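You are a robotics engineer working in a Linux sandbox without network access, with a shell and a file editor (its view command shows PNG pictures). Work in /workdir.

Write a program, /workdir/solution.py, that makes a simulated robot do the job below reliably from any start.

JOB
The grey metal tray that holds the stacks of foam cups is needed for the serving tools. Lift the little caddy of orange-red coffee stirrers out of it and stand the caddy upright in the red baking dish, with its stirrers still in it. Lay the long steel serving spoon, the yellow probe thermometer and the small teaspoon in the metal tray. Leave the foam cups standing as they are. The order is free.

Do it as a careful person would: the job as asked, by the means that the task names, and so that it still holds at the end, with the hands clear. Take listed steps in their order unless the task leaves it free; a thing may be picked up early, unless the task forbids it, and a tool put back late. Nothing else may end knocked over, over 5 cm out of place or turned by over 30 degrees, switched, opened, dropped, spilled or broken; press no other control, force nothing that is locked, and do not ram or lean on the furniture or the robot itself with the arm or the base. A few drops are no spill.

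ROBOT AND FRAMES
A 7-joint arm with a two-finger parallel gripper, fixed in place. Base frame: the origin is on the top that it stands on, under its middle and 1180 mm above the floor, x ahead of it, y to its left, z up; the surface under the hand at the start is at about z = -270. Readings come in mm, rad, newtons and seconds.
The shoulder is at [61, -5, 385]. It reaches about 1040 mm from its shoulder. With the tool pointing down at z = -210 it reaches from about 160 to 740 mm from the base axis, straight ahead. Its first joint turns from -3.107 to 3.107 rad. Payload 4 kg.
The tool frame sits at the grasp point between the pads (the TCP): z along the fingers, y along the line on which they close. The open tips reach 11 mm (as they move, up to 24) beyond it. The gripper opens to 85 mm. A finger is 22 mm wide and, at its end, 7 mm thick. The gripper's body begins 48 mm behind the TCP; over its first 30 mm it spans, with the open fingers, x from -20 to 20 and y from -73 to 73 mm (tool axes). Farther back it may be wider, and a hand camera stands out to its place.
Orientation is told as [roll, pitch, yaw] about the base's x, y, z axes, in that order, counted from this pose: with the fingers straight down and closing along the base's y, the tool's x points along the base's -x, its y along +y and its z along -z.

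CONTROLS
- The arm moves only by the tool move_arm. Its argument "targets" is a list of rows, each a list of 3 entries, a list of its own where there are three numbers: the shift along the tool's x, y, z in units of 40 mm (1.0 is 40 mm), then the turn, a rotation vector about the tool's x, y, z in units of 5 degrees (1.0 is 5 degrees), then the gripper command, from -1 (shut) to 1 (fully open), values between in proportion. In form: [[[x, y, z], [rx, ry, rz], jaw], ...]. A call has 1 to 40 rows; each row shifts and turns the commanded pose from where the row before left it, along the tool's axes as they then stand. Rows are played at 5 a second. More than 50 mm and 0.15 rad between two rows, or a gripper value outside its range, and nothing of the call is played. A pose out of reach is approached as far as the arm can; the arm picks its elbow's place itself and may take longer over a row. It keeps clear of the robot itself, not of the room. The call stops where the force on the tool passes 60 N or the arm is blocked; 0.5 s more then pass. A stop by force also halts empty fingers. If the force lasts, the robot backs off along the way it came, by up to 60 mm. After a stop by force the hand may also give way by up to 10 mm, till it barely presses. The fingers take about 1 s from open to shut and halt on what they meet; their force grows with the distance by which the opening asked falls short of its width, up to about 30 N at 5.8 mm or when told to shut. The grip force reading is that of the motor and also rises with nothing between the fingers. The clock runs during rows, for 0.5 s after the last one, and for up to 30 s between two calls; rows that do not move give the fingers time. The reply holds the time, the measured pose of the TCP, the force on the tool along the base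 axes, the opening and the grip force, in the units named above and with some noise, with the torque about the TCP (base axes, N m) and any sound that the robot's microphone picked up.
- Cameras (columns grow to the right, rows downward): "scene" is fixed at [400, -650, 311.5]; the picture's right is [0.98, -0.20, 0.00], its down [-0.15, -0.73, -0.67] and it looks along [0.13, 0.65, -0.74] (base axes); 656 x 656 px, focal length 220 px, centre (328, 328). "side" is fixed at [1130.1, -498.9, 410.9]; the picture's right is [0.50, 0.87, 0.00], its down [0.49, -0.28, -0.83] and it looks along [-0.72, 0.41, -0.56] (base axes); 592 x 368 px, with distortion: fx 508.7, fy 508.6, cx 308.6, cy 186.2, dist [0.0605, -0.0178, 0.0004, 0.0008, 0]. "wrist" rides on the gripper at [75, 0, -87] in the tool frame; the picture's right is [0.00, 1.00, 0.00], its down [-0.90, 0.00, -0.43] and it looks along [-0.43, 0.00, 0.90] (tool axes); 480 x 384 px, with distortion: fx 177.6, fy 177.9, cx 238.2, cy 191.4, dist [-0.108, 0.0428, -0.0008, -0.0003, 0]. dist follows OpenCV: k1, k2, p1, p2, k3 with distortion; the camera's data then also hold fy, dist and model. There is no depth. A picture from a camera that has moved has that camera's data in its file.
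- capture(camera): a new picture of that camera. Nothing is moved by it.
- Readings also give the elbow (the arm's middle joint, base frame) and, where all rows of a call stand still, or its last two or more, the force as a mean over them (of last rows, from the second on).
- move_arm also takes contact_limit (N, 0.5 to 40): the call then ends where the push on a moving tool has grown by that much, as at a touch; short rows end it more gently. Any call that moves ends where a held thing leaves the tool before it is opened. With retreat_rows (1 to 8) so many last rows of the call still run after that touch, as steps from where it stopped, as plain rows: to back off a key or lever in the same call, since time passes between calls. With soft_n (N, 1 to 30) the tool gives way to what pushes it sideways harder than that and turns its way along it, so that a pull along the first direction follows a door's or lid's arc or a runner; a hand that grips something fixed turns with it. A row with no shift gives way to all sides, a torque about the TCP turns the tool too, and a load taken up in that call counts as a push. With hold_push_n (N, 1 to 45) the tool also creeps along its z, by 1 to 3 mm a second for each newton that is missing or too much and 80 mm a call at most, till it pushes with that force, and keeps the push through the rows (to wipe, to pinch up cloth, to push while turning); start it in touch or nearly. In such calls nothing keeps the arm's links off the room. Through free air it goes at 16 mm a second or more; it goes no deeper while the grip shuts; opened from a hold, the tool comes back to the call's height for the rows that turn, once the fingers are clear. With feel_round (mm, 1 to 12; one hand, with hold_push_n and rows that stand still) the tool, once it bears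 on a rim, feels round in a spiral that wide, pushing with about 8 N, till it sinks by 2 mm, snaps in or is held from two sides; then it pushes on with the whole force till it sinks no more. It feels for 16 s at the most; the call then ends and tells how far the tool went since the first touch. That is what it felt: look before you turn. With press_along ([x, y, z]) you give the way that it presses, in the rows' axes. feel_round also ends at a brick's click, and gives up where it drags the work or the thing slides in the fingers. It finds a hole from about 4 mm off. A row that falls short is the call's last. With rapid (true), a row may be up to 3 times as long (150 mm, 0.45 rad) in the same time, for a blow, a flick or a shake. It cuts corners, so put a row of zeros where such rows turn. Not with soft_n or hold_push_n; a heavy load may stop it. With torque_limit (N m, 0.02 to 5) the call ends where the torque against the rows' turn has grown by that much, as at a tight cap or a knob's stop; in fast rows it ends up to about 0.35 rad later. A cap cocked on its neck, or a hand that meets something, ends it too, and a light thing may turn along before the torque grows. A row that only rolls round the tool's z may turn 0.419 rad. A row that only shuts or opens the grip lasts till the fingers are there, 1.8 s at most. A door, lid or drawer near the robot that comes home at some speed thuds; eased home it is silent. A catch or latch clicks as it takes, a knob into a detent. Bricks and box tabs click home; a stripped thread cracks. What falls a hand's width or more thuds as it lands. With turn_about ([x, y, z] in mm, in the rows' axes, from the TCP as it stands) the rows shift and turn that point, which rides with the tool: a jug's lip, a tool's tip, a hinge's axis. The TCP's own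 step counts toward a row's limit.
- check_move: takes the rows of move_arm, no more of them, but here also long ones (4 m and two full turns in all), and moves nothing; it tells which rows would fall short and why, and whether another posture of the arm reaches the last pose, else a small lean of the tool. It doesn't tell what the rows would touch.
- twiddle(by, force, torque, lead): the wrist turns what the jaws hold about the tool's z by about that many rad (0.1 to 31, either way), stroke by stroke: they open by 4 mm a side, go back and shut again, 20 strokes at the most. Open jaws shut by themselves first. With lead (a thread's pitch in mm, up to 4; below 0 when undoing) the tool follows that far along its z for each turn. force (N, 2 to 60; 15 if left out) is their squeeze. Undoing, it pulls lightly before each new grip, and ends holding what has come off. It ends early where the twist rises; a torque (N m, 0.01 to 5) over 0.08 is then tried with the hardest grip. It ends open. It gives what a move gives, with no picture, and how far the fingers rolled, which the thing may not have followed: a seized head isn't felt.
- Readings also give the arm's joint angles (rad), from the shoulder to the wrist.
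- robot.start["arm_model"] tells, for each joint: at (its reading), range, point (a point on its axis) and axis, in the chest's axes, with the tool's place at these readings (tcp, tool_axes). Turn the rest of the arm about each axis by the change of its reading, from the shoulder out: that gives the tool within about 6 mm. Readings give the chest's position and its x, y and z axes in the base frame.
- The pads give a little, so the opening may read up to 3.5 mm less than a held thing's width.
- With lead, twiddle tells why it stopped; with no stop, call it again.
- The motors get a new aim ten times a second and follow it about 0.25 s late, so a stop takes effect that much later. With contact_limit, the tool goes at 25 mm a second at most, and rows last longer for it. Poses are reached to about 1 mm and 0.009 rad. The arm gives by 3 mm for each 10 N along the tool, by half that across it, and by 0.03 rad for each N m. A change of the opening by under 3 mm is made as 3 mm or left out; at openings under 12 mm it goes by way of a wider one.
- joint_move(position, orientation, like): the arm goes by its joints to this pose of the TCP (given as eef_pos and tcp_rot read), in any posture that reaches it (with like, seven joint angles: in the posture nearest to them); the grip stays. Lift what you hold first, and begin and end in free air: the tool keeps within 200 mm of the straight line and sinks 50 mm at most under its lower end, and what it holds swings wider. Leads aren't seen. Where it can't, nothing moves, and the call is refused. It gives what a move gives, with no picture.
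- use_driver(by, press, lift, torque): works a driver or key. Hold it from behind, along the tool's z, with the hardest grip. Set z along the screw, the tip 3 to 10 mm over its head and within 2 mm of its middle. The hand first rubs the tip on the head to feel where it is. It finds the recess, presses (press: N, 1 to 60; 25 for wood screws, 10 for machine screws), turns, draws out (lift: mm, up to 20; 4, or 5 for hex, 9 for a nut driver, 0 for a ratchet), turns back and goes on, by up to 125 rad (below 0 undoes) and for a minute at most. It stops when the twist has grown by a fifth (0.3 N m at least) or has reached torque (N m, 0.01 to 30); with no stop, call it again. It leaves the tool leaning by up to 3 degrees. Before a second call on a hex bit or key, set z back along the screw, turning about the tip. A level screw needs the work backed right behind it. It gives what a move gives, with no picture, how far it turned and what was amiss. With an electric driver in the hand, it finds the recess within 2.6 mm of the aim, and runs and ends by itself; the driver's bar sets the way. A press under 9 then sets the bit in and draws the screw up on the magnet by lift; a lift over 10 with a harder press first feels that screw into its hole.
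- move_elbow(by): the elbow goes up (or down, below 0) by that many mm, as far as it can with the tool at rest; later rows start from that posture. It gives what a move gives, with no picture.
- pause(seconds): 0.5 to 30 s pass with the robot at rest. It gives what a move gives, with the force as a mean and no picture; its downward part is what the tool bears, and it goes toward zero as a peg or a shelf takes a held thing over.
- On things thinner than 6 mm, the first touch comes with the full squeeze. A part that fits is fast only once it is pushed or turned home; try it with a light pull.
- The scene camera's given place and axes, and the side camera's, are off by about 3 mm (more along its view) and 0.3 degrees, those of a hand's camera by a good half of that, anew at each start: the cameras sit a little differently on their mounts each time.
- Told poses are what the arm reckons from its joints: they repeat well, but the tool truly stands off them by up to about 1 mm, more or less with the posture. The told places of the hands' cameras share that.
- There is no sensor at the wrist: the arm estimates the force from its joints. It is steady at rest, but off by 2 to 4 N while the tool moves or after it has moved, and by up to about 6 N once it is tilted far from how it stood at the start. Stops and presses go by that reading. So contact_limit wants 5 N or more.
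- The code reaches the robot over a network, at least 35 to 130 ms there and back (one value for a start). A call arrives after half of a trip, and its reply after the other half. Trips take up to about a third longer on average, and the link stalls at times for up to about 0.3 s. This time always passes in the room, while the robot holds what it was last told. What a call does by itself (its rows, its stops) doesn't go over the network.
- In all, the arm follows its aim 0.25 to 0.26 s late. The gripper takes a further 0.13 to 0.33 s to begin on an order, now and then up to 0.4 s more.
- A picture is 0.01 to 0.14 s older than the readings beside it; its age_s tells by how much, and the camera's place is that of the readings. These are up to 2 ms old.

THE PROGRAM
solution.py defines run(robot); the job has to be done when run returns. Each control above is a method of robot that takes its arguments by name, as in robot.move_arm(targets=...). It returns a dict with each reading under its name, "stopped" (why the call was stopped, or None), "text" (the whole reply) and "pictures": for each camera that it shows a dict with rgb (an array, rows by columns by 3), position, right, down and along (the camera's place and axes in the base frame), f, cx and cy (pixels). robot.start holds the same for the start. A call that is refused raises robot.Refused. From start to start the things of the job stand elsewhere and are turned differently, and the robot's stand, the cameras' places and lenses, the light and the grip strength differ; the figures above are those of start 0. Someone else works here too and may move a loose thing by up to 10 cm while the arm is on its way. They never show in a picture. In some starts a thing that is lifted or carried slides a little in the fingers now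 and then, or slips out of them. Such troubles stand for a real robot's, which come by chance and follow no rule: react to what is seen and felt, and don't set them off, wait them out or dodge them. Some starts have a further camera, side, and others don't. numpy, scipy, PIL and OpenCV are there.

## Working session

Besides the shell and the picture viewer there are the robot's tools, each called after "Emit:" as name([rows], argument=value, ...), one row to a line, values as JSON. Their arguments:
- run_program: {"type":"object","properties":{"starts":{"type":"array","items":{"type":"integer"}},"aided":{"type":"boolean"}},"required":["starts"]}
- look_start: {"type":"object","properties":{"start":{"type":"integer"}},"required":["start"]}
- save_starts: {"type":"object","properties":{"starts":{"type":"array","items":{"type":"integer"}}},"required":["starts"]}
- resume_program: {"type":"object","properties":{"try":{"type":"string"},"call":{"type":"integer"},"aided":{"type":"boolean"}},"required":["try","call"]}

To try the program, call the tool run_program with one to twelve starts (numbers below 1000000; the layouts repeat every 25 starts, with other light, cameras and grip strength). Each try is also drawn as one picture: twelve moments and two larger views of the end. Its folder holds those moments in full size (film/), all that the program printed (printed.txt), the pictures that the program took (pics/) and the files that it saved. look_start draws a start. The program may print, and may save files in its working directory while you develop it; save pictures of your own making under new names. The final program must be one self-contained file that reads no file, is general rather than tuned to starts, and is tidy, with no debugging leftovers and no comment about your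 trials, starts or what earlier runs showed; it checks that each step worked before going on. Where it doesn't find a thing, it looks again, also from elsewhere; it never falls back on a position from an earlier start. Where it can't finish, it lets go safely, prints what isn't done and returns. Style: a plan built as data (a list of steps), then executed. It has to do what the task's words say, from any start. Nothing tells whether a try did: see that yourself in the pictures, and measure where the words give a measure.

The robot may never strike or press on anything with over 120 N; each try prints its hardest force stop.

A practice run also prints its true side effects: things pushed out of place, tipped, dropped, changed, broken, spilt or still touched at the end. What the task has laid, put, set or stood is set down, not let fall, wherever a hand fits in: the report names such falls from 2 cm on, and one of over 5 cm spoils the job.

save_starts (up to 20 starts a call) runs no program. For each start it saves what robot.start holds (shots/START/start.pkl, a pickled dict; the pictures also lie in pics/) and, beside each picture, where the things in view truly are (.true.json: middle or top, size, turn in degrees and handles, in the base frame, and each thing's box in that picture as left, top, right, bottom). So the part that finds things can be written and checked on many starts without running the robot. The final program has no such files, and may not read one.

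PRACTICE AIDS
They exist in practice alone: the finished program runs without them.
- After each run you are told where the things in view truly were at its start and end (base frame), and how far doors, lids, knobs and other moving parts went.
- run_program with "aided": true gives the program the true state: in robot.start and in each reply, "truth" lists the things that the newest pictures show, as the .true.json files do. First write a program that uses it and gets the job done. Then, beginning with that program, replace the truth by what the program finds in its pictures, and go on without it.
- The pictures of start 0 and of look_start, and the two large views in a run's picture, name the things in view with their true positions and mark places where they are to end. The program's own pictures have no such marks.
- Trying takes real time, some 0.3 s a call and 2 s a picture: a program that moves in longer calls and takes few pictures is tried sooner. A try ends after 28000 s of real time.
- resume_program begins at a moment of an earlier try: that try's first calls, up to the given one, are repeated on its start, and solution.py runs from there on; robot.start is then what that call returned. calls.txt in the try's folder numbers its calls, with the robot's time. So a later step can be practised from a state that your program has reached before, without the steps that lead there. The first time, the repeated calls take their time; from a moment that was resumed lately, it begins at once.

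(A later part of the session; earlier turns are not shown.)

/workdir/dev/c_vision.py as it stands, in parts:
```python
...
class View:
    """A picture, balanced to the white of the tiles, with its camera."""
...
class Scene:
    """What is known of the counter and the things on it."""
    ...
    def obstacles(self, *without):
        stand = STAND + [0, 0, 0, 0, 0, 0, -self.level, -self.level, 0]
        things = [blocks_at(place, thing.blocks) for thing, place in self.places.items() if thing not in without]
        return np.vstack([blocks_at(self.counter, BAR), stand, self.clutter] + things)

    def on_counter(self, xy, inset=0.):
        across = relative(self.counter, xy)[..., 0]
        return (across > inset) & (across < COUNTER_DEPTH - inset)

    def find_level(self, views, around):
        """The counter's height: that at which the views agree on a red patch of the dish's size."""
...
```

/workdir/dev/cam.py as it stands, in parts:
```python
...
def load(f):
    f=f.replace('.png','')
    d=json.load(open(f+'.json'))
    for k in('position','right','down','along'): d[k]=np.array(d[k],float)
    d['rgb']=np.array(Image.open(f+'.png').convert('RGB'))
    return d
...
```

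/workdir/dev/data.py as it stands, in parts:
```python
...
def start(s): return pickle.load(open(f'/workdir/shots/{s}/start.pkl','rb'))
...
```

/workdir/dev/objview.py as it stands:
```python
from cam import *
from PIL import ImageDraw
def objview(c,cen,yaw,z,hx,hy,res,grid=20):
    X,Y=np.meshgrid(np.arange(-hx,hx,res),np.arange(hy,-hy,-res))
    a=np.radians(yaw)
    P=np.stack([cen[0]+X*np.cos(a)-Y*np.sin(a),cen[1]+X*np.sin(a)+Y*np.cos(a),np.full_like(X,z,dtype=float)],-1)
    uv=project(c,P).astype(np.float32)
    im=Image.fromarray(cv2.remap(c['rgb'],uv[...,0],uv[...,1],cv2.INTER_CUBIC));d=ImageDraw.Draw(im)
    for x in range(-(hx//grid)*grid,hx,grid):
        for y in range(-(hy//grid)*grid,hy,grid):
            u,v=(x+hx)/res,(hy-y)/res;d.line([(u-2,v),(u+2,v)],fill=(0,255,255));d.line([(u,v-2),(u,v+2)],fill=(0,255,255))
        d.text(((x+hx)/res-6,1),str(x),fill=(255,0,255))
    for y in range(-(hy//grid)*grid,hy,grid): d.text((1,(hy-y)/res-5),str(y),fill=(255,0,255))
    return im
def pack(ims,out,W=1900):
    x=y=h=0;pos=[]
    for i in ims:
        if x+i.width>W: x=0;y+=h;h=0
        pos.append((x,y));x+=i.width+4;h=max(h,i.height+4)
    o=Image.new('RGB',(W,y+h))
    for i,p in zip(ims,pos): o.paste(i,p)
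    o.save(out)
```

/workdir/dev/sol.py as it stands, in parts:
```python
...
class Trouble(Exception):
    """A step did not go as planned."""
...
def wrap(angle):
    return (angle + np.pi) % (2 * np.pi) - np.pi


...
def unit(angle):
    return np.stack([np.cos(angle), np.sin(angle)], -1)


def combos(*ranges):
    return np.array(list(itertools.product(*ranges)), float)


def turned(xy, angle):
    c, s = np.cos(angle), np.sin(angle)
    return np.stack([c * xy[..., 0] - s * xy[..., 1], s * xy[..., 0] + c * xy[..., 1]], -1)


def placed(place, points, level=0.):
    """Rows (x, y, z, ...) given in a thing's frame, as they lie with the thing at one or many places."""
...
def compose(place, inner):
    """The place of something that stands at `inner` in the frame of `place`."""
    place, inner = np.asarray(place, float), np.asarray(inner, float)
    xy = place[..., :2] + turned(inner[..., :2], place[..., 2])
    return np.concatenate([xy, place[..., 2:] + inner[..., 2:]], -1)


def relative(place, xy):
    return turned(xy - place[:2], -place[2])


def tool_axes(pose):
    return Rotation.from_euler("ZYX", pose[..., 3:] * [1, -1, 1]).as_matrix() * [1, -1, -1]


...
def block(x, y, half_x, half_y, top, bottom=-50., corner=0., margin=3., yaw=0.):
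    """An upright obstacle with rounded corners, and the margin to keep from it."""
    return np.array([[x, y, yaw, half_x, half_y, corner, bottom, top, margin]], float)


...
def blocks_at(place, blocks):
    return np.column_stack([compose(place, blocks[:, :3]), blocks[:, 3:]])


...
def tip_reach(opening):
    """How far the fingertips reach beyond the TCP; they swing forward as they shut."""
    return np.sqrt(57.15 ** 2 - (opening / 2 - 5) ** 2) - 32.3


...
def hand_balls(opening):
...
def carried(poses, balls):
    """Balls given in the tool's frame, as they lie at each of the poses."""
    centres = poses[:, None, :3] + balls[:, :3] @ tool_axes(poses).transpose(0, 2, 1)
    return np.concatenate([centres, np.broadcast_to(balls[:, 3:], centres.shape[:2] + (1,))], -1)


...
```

```bash
cd /workdir/dev; cat > d_plan.py <<'E'

# ---------------------------------------------------------------- planning

SHOULDER = np.array([60., 0., 385.])
UPPER_ARM, FOREARM, HAND = 421., 314.5, 309.5
COUNTER = block(0, 0, 4000, 4000, 0, bottom=-500, margin=-2)
ANY_CUPS = block(0, 0, 4000, 4000, max(top for _, _, top in CUP_STACKS), margin=20)


def bearing(points):
    return np.arctan2(points[..., 1] - SHOULDER[1], points[..., 0] - SHOULDER[0])


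def untwisted(poses, twist=0.):
    """The same poses, with headings counted so that the wrist's twist is nearest to the given one."""
    poses = np.array(poses, float)
    poses[..., 3] = bearing(poses) + twist + wrap(poses[..., 3] - bearing(poses) - twist)
    return poses


def hand_at(place, height, inner):
    """Poses given in the frame of a thing, as they lie with the thing at a place and height."""
    x, y, heading = np.moveaxis(compose(place, inner[..., [0, 1, 3]]), -1, 0)
    parts = np.broadcast_arrays(x, y, height + inner[..., 2], heading, inner[..., 4], inner[..., 5])
    return untwisted(np.stack(parts, -1))


def between(start, end, step, turn):
    count = max(np.linalg.norm((end - start)[:3]) / step, np.linalg.norm((end - start)[3:]) / turn, 1)
    return np.linspace(start, end, int(np.ceil(count)) + 1)


def posture(poses):
    """With the elbow up: how far each pose lies inside the arm's reach, its twist, and the forearm's balls."""
    along = tool_axes(poses)[..., 2]
    wrist = poses[:, :3] - HAND * along
    span = np.linalg.norm(wrist - SHOULDER, axis=1)
    rise = (np.arcsin((wrist - SHOULDER)[:, 2] / span)
            + np.arccos(np.clip((UPPER_ARM ** 2 + span ** 2 - FOREARM ** 2) / (2 * UPPER_ARM * span), -1, 1)))
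    elbow = SHOULDER + UPPER_ARM * np.column_stack([unit(bearing(wrist)) * np.cos(rise)[:, None], np.sin(rise)])
    bend = np.arccos(np.clip(((wrist - elbow) * along).sum(1) / FOREARM, -1, 1))
    twist = poses[:, 3] - bearing(wrist)
    slack = np.min([727 - span, span - 255, 200 * (1.95 - bend), 100 * (2.8 - np.abs(twist)),
                    200 * (2.3 - np.abs(bearing(wrist)))], 0)
    centres = np.linspace(wrist, elbow, 7, axis=1)
    return slack, twist, np.concatenate([centres, np.full(centres.shape[:2] + (1,), 52.)], -1)


def room(scene, poses, balls, blocks):
    """The room that the forearm and the balls on the tool have at each pose."""
    return gap(np.concatenate([carried(poses, balls), posture(poses)[2]], 1), blocks, scene.level)


def hazards(scene, *without):
    return np.vstack([scene.obstacles(*without), COUNTER if TRAY in scene.places else ANY_CUPS])


def strain(margin, wanted):
    """A cost that is nil for a margin as wide as wanted, and infinite for none."""
    return np.where(margin < 0, np.inf, np.maximum(wanted - margin, 0) ** 2 / wanted)


def effort(poses):
    slack, twist, _ = posture(poses)
    return strain(slack, 30) + 2 * twist ** 2


def tip_drop(poses, opening):
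    """How far the lowest corner of the fingertips lies under the TCP."""
    return np.abs(tool_axes(poses)[..., 2, :]) @ [11, opening / 2 + 7, tip_reach(opening)]


def tips_at(poses, opening, width):
    """Poses moved so that the fingertips, not the TCP, stand at the given spots while they shut."""
    poses = poses.copy()
    poses[:, :2] -= tool_axes(poses)[:, :2, 2] * (tip_reach(width) - 6)
    poses[:, 2] += np.maximum(tip_drop(poses, opening), tip_drop(poses, width))
    return poses


@dataclass(frozen=True)
class Hold:
    thing: Thing
    grip: Grip
    inner: np.ndarray   # the hand's pose in the thing's frame

    @property
    def balls(self):
        """The hand and the thing, in the tool's frame."""
        centres = (self.thing.balls[:, :3] - self.inner[:3]) @ tool_axes(self.inner)
        return np.vstack([hand_balls(self.grip.width), np.column_stack([centres, self.thing.balls[:, 3]])])

    @property
    def release(self):
        return min(self.grip.width + 14, FULL_OPEN)

    def place(self, pose):
        """Where the thing is when the hand is at a pose."""
        yaw = pose[3] - self.inner[3]
        return np.r_[pose[:2] - turned(self.inner[:2], yaw), wrap(yaw)]


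def holds_of(scene, thing, place):
    """The ways to take a thing that lies at a place, with their costs, the best first."""
    found = []
    others, own = scene.obstacles(thing), np.vstack([blocks_at(place, thing.blocks), COUNTER])
    for rank, grip in enumerate(thing.grips):
        leans = np.arange(-grip.lean, grip.lean + 0.01, 0.1)
        rolls = np.unique(np.linspace(-grip.roll, grip.roll, 7))
        spot, flip, lean, roll = combos(range(len(grip.at)), (0, 1), leans, rolls).T
        inner = tips_at(np.column_stack([np.take(grip.at, spot.astype(int)), 0 * spot, 0 * spot + grip.tips,
                                         grip.across + np.pi * flip, lean, roll]), grip.opening, grip.width)
        poses = hand_at(place, scene.foot(thing), inner)
        costs = (effort(poses) + effort(poses + 70 * UP) + 60 * rank + 5 * spot + 8 * flip
                 + np.where(lean > 0, 40, 120) * lean ** 2 + 900 * roll ** 2)
        usable = np.isfinite(costs)
        if usable.any():
            inner, poses, costs, balls = inner[usable], poses[usable], costs[usable], hand_balls(grip.opening)
            free = np.minimum(*[room(scene, poses + lift * UP, balls, others) for lift in (0, 70)])
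            costs += 3 * strain(free, 15) + strain(room(scene, poses, balls, own), 1)
            found += [(cost, Hold(thing, grip, pose)) for cost, pose in zip(costs, inner) if np.isfinite(cost)]
    return sorted(found, key=lambda item: item[0])


def goals_in(scene, thing, container):
    """The places where a thing has room on a container's floor, and their costs."""
    half_x, half_y, floor = container.floor
    if thing in UTENSILS:
        yaws = np.radians([side + turn for side in (-90, 90) for turn in (-40, -18, -12, -6, 0, 6, 12, 18, 40)])
        spots = combos(np.arange(-100, 101, 8), np.arange(-40, 141, 6), yaws)
        costs = 0.2 * thing.radius * np.abs(np.cos(spots[:, 2])) - 0.08 * np.abs(spots[:, 0])
    else:
        spots = combos((-30, -15, 0, 15, 30), (-10, 0, 10), np.radians(np.arange(0, 360, 15)))
        costs = 0.3 * np.abs(spots[:, 0]) + 0.8 * np.abs(spots[:, 1]) + 5 * np.abs(np.sin(spots[:, 2]))
    inside = (np.abs(placed(spots, thing.balls)[..., :2]) < (half_x, half_y)).all((1, 2))
    places, costs = compose(scene.places[container], spots[inside]), costs[inside]
    free = gap(placed(places, thing.balls, scene.level + floor), scene.obstacles(thing), scene.level)
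    costs = costs + 4 * strain(free, 22)
    return places[np.isfinite(costs)], costs[np.isfinite(costs)]


def plan_transfer(scene, holds, container):
    """Of the holds and of all places in the container, the best pair: the hold and the pose to let go at."""
    if not holds:
        return None
    thing = holds[0][1].thing
    places, place_costs = goals_in(scene, thing, container)
    best, tried = (np.inf, None), set()
    for hold_cost, hold in holds:
        kind = (hold.grip, *np.round(hold.inner[3:5], 2))
        if kind in tried or not len(places) or hold_cost + place_costs.min() >= best[0]:
            continue
        tried.add(kind)
        level_hand = hold.inner * [1, 0, 1, 1, 1, 0] if hold.inner[5] else hold.inner
        poses = hand_at(places, scene.level + container.floor[2], level_hand)
        costs = hold_cost + place_costs + effort(poses) + effort(poses + 70 * UP)
        for batch in np.array_split(np.argsort(costs), len(costs) // 100 + 1):
            if costs[batch[0]] >= best[0]:
                break
            free = room(scene, poses[batch], hand_balls(hold.release), scene.obstacles(thing))
            totals = costs[batch] + 3 * strain(free, 20)
            if totals.min() < best[0]:
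                best = (totals.min(), (hold, poses[batch[totals.argmin()]]))
    return best[1]


def plan_pull(scene, thing):
    """How to draw a far thing nearer with the shut fingertips: the pose behind it and the pose at the end."""
    place, grip = scene.places[thing], thing.grips[0]
    spot = compose(place, (grip.at[-1], 0, 0))
    across = place[2] + np.copysign(np.pi / 2, np.sin(bearing(spot) - place[2]))
    turn, lean, beyond, way = combos(np.arange(-0.6, 0.61, 0.15), np.arange(0.2, 1.11, 0.1),
                                     grip.width / 2 + np.arange(16, 70, 6), (-0.4, 0, 0.4)).T
    hooks = untwisted(tips_at(np.column_stack([spot[:2] + beyond[:, None] * unit(across), 0 * lean + scene.level + 3,
                                               across + turn, lean, 0 * lean]), 0, 0))
    shifts = np.column_stack([-unit(across + way), np.zeros((len(way), 4))])
    ends = hooks + shifts * (beyond - grip.width / 2 + 60)[:, None]
    moved = place + shifts[:, :3] * 80
    balls, others = hand_balls(0), scene.obstacles(thing)
    own = blocks_at(place, thing.blocks)
    costs = (effort(hooks) + effort(hooks + 60 * UP) + 30 * (lean ** 2 + turn ** 2) + 0.1 * beyond
             + 20 * np.abs(wrap(across + way - bearing(spot)))
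             + strain(room(scene, hooks, balls, own), 5) + strain(room(scene, hooks, balls, COUNTER), 1)
             + strain(np.minimum(room(scene, hooks, balls, others), room(scene, ends, balls, others)), 15)
             + strain(gap(placed(moved, thing.balls, scene.level), others, scene.level) + 25, 45))
    costs[~scene.on_counter(ends[:, :2], 10)] = np.inf
    if not np.isfinite(costs.min()):
        raise Trouble(f"the {thing.name} is out of reach")
    return hooks[costs.argmin()], ends[costs.argmin()], moved[costs.argmin()]


def plan_look(scene, start, target, height, balls, used=()):
    """A pose from which the hand's camera sees a spot from about that height, away from the used eyes."""
    turn, lean, rise = combos(np.arange(-2.4, 2.5, 0.3), np.arange(0, 0.8, 0.15), (0, 40, 90, 160, 260)).T
    heading, high = bearing(target) + turn, height + rise
    eyes = np.column_stack([target[:2] - unit(heading) * (high * np.tan(lean - 0.08))[:, None], scene.level + high])
    poses = np.column_stack([eyes, heading, lean, 0 * lean])
    poses[:, :3] -= tool_axes(poses) @ CAMERA_AT
    poses, blocks = untwisted(poses), hazards(scene)
    sight = np.linspace(np.r_[target[:2], scene.level], eyes, 12, axis=1)
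    sight = np.concatenate([sight, np.broadcast_to(np.linspace(50, 5, 12)[:, None], (len(eyes), 12, 1))], -1)
    tall = scene.obstacles()
    costs = (effort(poses) + 2 * strain(room(scene, poses, balls, blocks) - 10, 35) + 150 * lean ** 2 + 0.25 * rise
             + 4 * np.abs(poses[:, 3] - start[3])
             + np.maximum(-gap(sight, tall[tall[:, 7] > 110], scene.level), 0))
    for eye in used:
        costs += np.maximum(110 - np.linalg.norm(eyes - eye, axis=1), 0)
    return poses[costs.argmin()] if np.isfinite(costs.min()) else None


def plan_route(scene, start, goal, balls, blocks, climb=0.5):
    """Waypoints from one pose to another: up, over by way of one spot at most, and down.

    climb is the cost of each mm of height, against 1 for each mm of the way.
    """
    ends = np.array([start, goal])
    least_room = min(room(scene, ends, balls, blocks).min(), 0) - 1
    least_slack = min(posture(ends)[0].min(), 0) - 3

    def length(*poses):
        return sum(np.linalg.norm((b - a) * [1, 1, 1, 60, 60, 60]) for a, b in zip(poses, poses[1:]))

    def toll(a, b):
        poses = between(a, b, 15, 0.1)
        if posture(poses)[0].min() < least_slack:
            return np.inf
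        return 0.15 * length(a, b) * strain(room(scene, poses, balls, blocks) - least_room, 30).mean()

    middle = (start + goal) / 2
    spots = [middle[:2] + shift for shift in combos(*[np.arange(-300, 301, 100)] * 2)]
    spots = [spot for spot in spots if scene.on_counter(spot, 30)]
    routes = []
    for z in np.unique(np.maximum(scene.level + np.array([60, 80, 100, 120, 150, 200, 280, 360, 430, 540]),
                                  min(start[2], goal[2]))):
        over_start, over_goal = (np.r_[pose[:2], max(z, pose[2]), pose[3:]] for pose in ends)
        exits = [over_start + np.r_[shift, 0, 0, 0, 0] for shift in combos((0, -50, 50), (0, -50, 50))]
        exit_toll, leave = min(((toll(start, pose) + 2 * length(over_start, pose), pose) for pose in exits),
                               key=lambda item: item[0])
        fixed = exit_toll + toll(over_goal, goal) + length(start, leave) + length(over_goal, goal) + climb * z
        vias = [np.r_[spot, z, start[3:] + part * (goal - start)[3:]] for spot in spots for part in (0, 0.5, 1)]
        for legs in [[leave, over_goal]] + [[leave, via, over_goal] for via in vias]:
            routes.append((fixed + length(*legs) + 20 * len(legs), legs))
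    best = (np.inf, None)
    for cost, legs in sorted(routes, key=lambda route: route[0]):
        if cost >= best[0]:
            break
        for a, b in zip(legs, legs[1:]):
            cost += toll(a, b) if cost < best[0] else 0
        if cost < best[0]:
            best = (cost, legs + [goal])
    if best[1] is None:
        raise Trouble("there is no clear way for the hand")
    return best[1]

E
cat > e_robot.py <<'E'

# ---------------------------------------------------------------- the robot

class Arm:
    """The robot's controls in terms of poses."""

    def __init__(self, robot):
        self.robot, self.reading = robot, robot.start
        self.asked = FULL_OPEN

    @property
    def opening(self):
        return float(self.reading["opening"])

    @property
    def pose(self):
        axes = Rotation.from_euler("xyz", self.reading["tcp_rot"]).as_matrix() * [-1, -1, 1]
        angles = Rotation.from_matrix(axes).as_euler("ZYX") * [1, -1, 1]
        joints = self.reading["joint angles"]
        return untwisted(np.r_[self.reading["eef_pos"], angles], joints[4] + joints[6])

    def row(self, shift=(0., 0., 0.), turn=(0., 0., 0.)):
        return [[float(mm) / 40 for mm in shift], [float(np.degrees(rad)) / 5 for rad in turn],
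                2 * self.asked / FULL_OPEN - 1]

    def rows(self, start, end, step):
        poses = between(start, end, step, min(0.003 * step + 0.02, 0.13))
        axes = tool_axes(poses)
        shifts = np.einsum("nji,nj->ni", axes[:-1], np.diff(poses[:, :3], axis=0))
        turns = Rotation.from_matrix(axes[:-1].transpose(0, 2, 1) @ axes[1:]).as_rotvec()
        return [self.row(shift, turn) for shift, turn in zip(shifts, turns)]

    def play(self, rows, **limits):
        """Play rows; returns why they were stopped, if they were."""
        for first in range(0, len(rows), 40):
            self.reading = self.robot.move_arm(targets=rows[first:first + 40], **limits)
            if self.reading["stopped"]:
                return self.reading["stopped"]
        return None

    def move(self, path, step=36., **limits):
        """Go through the waypoints, coming to rest at each."""
        rows, at = [], self.pose
        for pose in path:
            if np.abs((pose - at) * [1, 1, 1, 100, 100, 100]).max() > 0.5:
                rows += self.rows(at, pose, step) + [self.row()]
                at = pose
        return self.play(rows, **limits)

    def is_at(self, pose, within=5.):
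        miss = self.pose - pose
        return np.linalg.norm(miss[:3]) < within and np.abs(wrap(miss[3:])).max() < within / 100

    def follow(self, path, step=36.):
        stopped = self.move(path, step)
        if stopped or not self.is_at(path[-1]):
            raise Trouble(stopped or "the arm fell short of a pose")

    def feel_down(self, pose, expected):
        """Go gently down to a pose till the hand touches. A touch above the expected height is tried twice."""
        touched = self.move([pose], 4, contact_limit=6)
        for _ in range(3):
            height = self.pose[2]
            if not touched or height < expected:
                break
            touched = self.move([pose], 2, contact_limit=6)
            if height - self.pose[2] < 3:
                break
        return bool(touched)

    def set_opening(self, opening):
        self.asked = opening
        self.play([self.row()] * 3)

    def look(self, camera="wrist"):
        picture = self.robot.capture(camera=camera)["pictures"][camera]
        return View(picture, carried(self.pose[None], hand_balls(round(min(self.opening, FULL_OPEN))))[0])

E
cat > f_job.py <<'E'

# ---------------------------------------------------------------- the job

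class Job:
    ATTEMPTS = 10
    SURVEY_HEIGHT, LOOK_HEIGHT = 510., 280.   # of the hand's camera over the counter

    def __init__(self, robot):
        self.arm, self.scene = Arm(robot), Scene()
        self.hold = None        # how the hand holds a thing, while it does
        self.source = None      # the pose at which it took that thing

    # -- moving

    def balls(self):
        return self.hold.balls if self.hold else hand_balls(round(self.arm.asked))

    def go(self, goal):
        """Take the hand, and what it holds, to a pose by a clear way."""
        blocks = hazards(self.scene, self.hold and self.hold.thing)
        path = plan_route(self.scene, self.arm.pose, goal, self.balls(), blocks, 3 if self.hold else 0.3)
        self.arm.follow(path, 22 if self.hold else 36)
        if self.hold:
            self.check_grip()

    def check_grip(self):
        width = self.hold.grip.width
        if not 0.8 * width - 3 < self.arm.opening < 1.1 * width + 5:
            raise Trouble(f"the fingers do not hold the {self.hold.thing.name}")

    def view_of(self, target, height, used=()):
        pose = plan_look(self.scene, self.arm.pose, target, height, self.balls(), [view.place for view in used])
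        if pose is None:
            return []
        self.go(pose)
        return [self.arm.look()]

    # -- looking

    def find_counter(self):
        """From high up, find the dish, and by it the counter's height and frame."""
        arm, scene = self.arm, self.scene
        views, high = [arm.look("scene")], arm.pose
        high[2] = max(high[2], min(high[2] + 220, 510))
        for heading in np.linspace(high[3], bearing(high), 3):
            arm.move([np.r_[high[:3], heading, 0, 0]])
            views.append(arm.look())
        scene.find_level(views, high)
        for turn in (0, 0.5, -0.5, -1.1, 0, 1.1):
            aim = scene.places.get(DISH, high)
            way = np.clip(bearing(aim) + turn, -2, 2)
            out = np.clip(np.hypot(*(aim[:2] - SHOULDER[:2])) - 75, 300, 520)
            arm.move([np.r_[SHOULDER[:2] + out * unit(way), high[2], way, 0, 0]])
            views.append(arm.look())
            if scene.find_level(views, high):
                scene.find_counter(views)
                return views
        scene.level = None
        raise Trouble(f"the {DISH.name} is not in sight")

    def sweep(self, shift=0.):
        """Pictures from above, all along the part of the counter that the arm can reach."""
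        scene, views = self.scene, []
        middle = relative(scene.counter, scene.places[DISH][:2])[1] + shift
        spots = [compose(scene.counter, (COUNTER_DEPTH / 2 + 30, middle + along, 0)) for along in range(-690, 691, 230)]
        spots = [spot for spot in spots if 240 < np.hypot(*(spot[:2] - SHOULDER[:2])) < 900
                 and abs(wrap(bearing(spot) - bearing(scene.places[DISH]))) < 1.6]
        if spots and np.hypot(*(spots[0] - self.arm.pose[:3])[:2]) > np.hypot(*(spots[-1] - self.arm.pose[:3])[:2]):
            spots.reverse()
        for spot in spots:
            views += self.view_of(spot, self.SURVEY_HEIGHT)
        return views

    def survey(self):
        scene = self.scene
        views = self.find_counter()
        for shift in (0, 115):
            views += self.sweep(shift)
            scene.settle_level(views)
            scene.find_counter(views)
            if scene.search(TRAY, views):
                break
        else:
            raise Trouble(f"the {TRAY.name} is not in sight")
        for thing in (CADDY, WOODEN_SPOON, THERMOMETER, SERVING_SPOON, TEASPOON):
            scene.search(thing, views)

    def locate(self, thing):
        """Find a thing in fresh pictures: near where it was, or else anywhere on the counter."""
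        scene = self.scene
        for shift in (0, 115, None):
            views = []
            for height in (self.LOOK_HEIGHT, self.LOOK_HEIGHT, self.LOOK_HEIGHT + 120):
                if thing in scene.places:
                    height += 100 * (thing is TRAY)
                    views += self.view_of(scene.places[thing], height, views)
                    if scene.update(thing, views):
                        return
            if shift is not None:
                scene.search(thing, self.sweep(shift) + [self.arm.look("scene")])
        raise Trouble(f"the {thing.name} is not in sight")

    # -- handling

    def pick_up(self, hold):
        arm, scene, thing, grip = self.arm, self.scene, hold.thing, hold.grip
        arm.set_opening(grip.opening)
        clear = (thing.blocks[:, 7].max() + 18 - grip.tips) * UP
        self.go(hand_at(scene.places[thing], scene.foot(thing), hold.inner) + clear)
        if not scene.confirm(thing, [arm.look()], 12):
            raise Trouble(f"the {thing.name} is no longer where it was")
        pose = hand_at(scene.places[thing], scene.foot(thing), hold.inner)
        arm.follow([pose + clear], 10)
        if thing in UTENSILS:
            touch = pose - (pose[2] - scene.foot(thing) - tip_drop(pose, grip.opening)) * UP
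            if not arm.feel_down(touch - 10 * UP, touch[2] + 3) or arm.pose[2] > touch[2] + scene.doubt:
                raise Trouble(f"the fingers did not come down beside the {thing.name}")
            pose[2] += scene.touched(arm.pose[2] - touch[2])
            arm.move([pose], 4)
        elif arm.feel_down(pose, pose[2] + 3) and not arm.is_at(pose):
            raise Trouble(f"the fingers did not come down beside the {thing.name}")
        arm.set_opening(0)
        self.hold, self.source = hold, pose
        self.check_grip()

    def put_in(self, container, pose):
        arm, scene, thing = self.arm, self.scene, self.hold.thing
        clear = (container.rim + 22 - container.floor[2]) * UP
        for _ in range(4):
            self.go(pose + clear)
            views = [arm.look()]
            slid = self.check_hold(views)
            if not scene.confirm(container, views + [arm.look("scene")], 12, keep=True):
                self.locate(container)
            elif not slid:
                return self.set_down(pose)
            plan = plan_transfer(scene, [(0., self.hold)], container)
            if plan is None:
                break
            pose = plan[1]
        raise Trouble(f"there is no sure place for the {thing.name} in the {container.name}")

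    def check_hold(self, views):
        """Look at the held thing; if it has slid along the fingers, take note and say so."""
        hold, pose = self.hold, self.arm.pose
        expected = hold.place(pose)
        place, score, _ = self.scene.fit(hold.thing, views, expected, foot=pose[2] - hold.inner[2])
        slide = relative(expected, place[:2]) * np.abs(unit(hold.grip.across))
        if score < hold.thing.sure or np.hypot(*slide) < 5:
            return False
        self.hold = Hold(hold.thing, hold.grip, hold.inner - np.r_[slide, 0, 0, 0, 0])
        return True

    def set_down(self, pose):
        self.arm.feel_down(pose - 16 * UP, pose[2] + 5)
        self.open_hand()

    def open_hand(self):
        hold, self.hold = self.hold, None
        self.scene.places[hold.thing] = hold.place(self.arm.pose)
        self.arm.set_opening(hold.release)
        self.rise(hold.thing.blocks[:, 7].max() + 25 - hold.grip.tips)

    def rise(self, by):
        self.arm.move([self.arm.pose + 12 * UP], 4)
        self.arm.move([self.arm.pose + (by - 12) * UP], 15)

    def pull_nearer(self, thing):
        hook, end, moved = plan_pull(self.scene, thing)
        self.arm.set_opening(0)
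        self.go(hook + 45 * UP)
        if not self.scene.confirm(thing, [self.arm.look()], 8, keep=True):
            raise Trouble(f"the {thing.name} is no longer where it was")
        if not self.arm.feel_down(hook, hook[2] + 3) or self.arm.is_at(hook):
            self.arm.move([end], 5, contact_limit=12)
            self.scene.places[thing] = moved
            back = (hook - end) / np.linalg.norm(hook - end)
            self.arm.move([self.arm.pose + 8 * back], 4)
        self.rise(50)

    def let_go(self):
        """Leave the hand empty and off the counter; a thing that is still held goes back where it was."""
        if self.hold and self.arm.opening > 2:
            try:
                if self.arm.pose[2] > self.source[2] + 5:
                    self.go(self.source + 25 * UP)
            except Trouble as trouble:
                print(f"setting the {self.hold.thing.name} down here: {trouble}")
            self.set_down(np.r_[self.arm.pose[:2], self.source[2], self.arm.pose[3:]])
        elif self.hold:
            self.open_hand()
        elif self.arm.pose[2] < self.scene.level + 70:
            self.rise(50)

    def transfer(self, thing, container):
        """Bring a thing into a container, and see that it is there."""
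        for attempt in range(self.ATTEMPTS + 1):
            try:
                self.locate(thing)
                if self.scene.container_of(thing) is container:
                    return
                if attempt == self.ATTEMPTS:
                    break
                holds = holds_of(self.scene, thing, self.scene.places[thing])
                plan = plan_transfer(self.scene, holds, container)
                if plan:
                    self.pick_up(plan[0])
                    self.put_in(container, plan[1])
                elif thing in UTENSILS:
                    self.pull_nearer(thing)
                else:
                    break
            except Trouble as trouble:
                print(f"{thing.name}: {trouble}")
                self.let_go()
        raise Trouble(f"the {thing.name} is not in the {container.name}")

    def withdraw(self):
        self.arm.set_opening(FULL_OPEN)
        self.view_of(self.scene.places[DISH], self.SURVEY_HEIGHT)


PLAN = [
    ("find the things on the counter", Job.survey, ()),
    ("stand the stirrer caddy in the baking dish", Job.transfer, (CADDY, DISH)),
    ("lay the serving spoon in the tray", Job.transfer, (SERVING_SPOON, TRAY)),
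    ("lay the thermometer in the tray", Job.transfer, (THERMOMETER, TRAY)),
    ("lay the teaspoon in the tray", Job.transfer, (TEASPOON, TRAY)),
    ("take the hand clear", Job.withdraw, ()),
]


def run(robot):
    job, undone = Job(robot), []
    for index, (what, step, arguments) in enumerate(PLAN):
        try:
            step(job, *arguments)
        except Trouble as trouble:
            undone.append(f"{what} ({trouble})")
            if step is Job.survey:
                undone += [later for later, _, _ in PLAN[index + 1:]]
                break
    print("\n".join(f"Not done: {what}" for what in undone) or "The job is done.")
E
```

```text
(no output)
```

```bash
cd /workdir/dev; python3 - <<'E'
import json,glob
N={}
for f in sorted(glob.glob('/workdir/shots/*/pics/*.true.json')):
    for t in json.load(open(f))['things']: N.setdefault(t['name'],[]).append((f.split('/')[3],t))
for k,v in N.items(): print(k,len(v))
seen=set()
for s,t in N.get('wooden spoon',[]):
    if int(s)%25 not in seen: seen.add(int(s)%25);print(s,t['centre'],t['size'],t['yaw'],end=' | ')
E
df -h /workdir | tail -1; cat ../runs/006_start13/calls.txt | head -12 | cut -c1-150
```

```text
stirrer caddy 120
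dish 120
serving spoon 120
galvanised cup tray 123
probe thermometer 120
teaspoon 120
probe thermometer on button 15
coffee stirrer 129
baking dish 69
foam cup 477
dotted succulent pot 15
wooden succulent box 3
/dev/vda        252G  1.7G   80G   3% /
1 1.8 s move_arm
2 1.8 s capture
3 4.0 s move_arm
4 4.0 s capture
5 6.2 s move_arm
6 6.2 s capture
```

```bash
cd /workdir/dev; cat > t8.py <<'E'
from objview import *
from data import *
ims=[]
for s in (13,22):
    for f in sorted(glob.glob(f'../runs/006_start{s}/pics/00[0-9]_wrist.png'))[::3]+[f'../runs/006_start{s}/pics/000_scene.png']:
        ims.append(objview(load(f),(570,-700),90,-263,240,80,0.8))
pack(ims,'/tmp/m.png')
E
python3 t8.py
```

```text
(no output)
```

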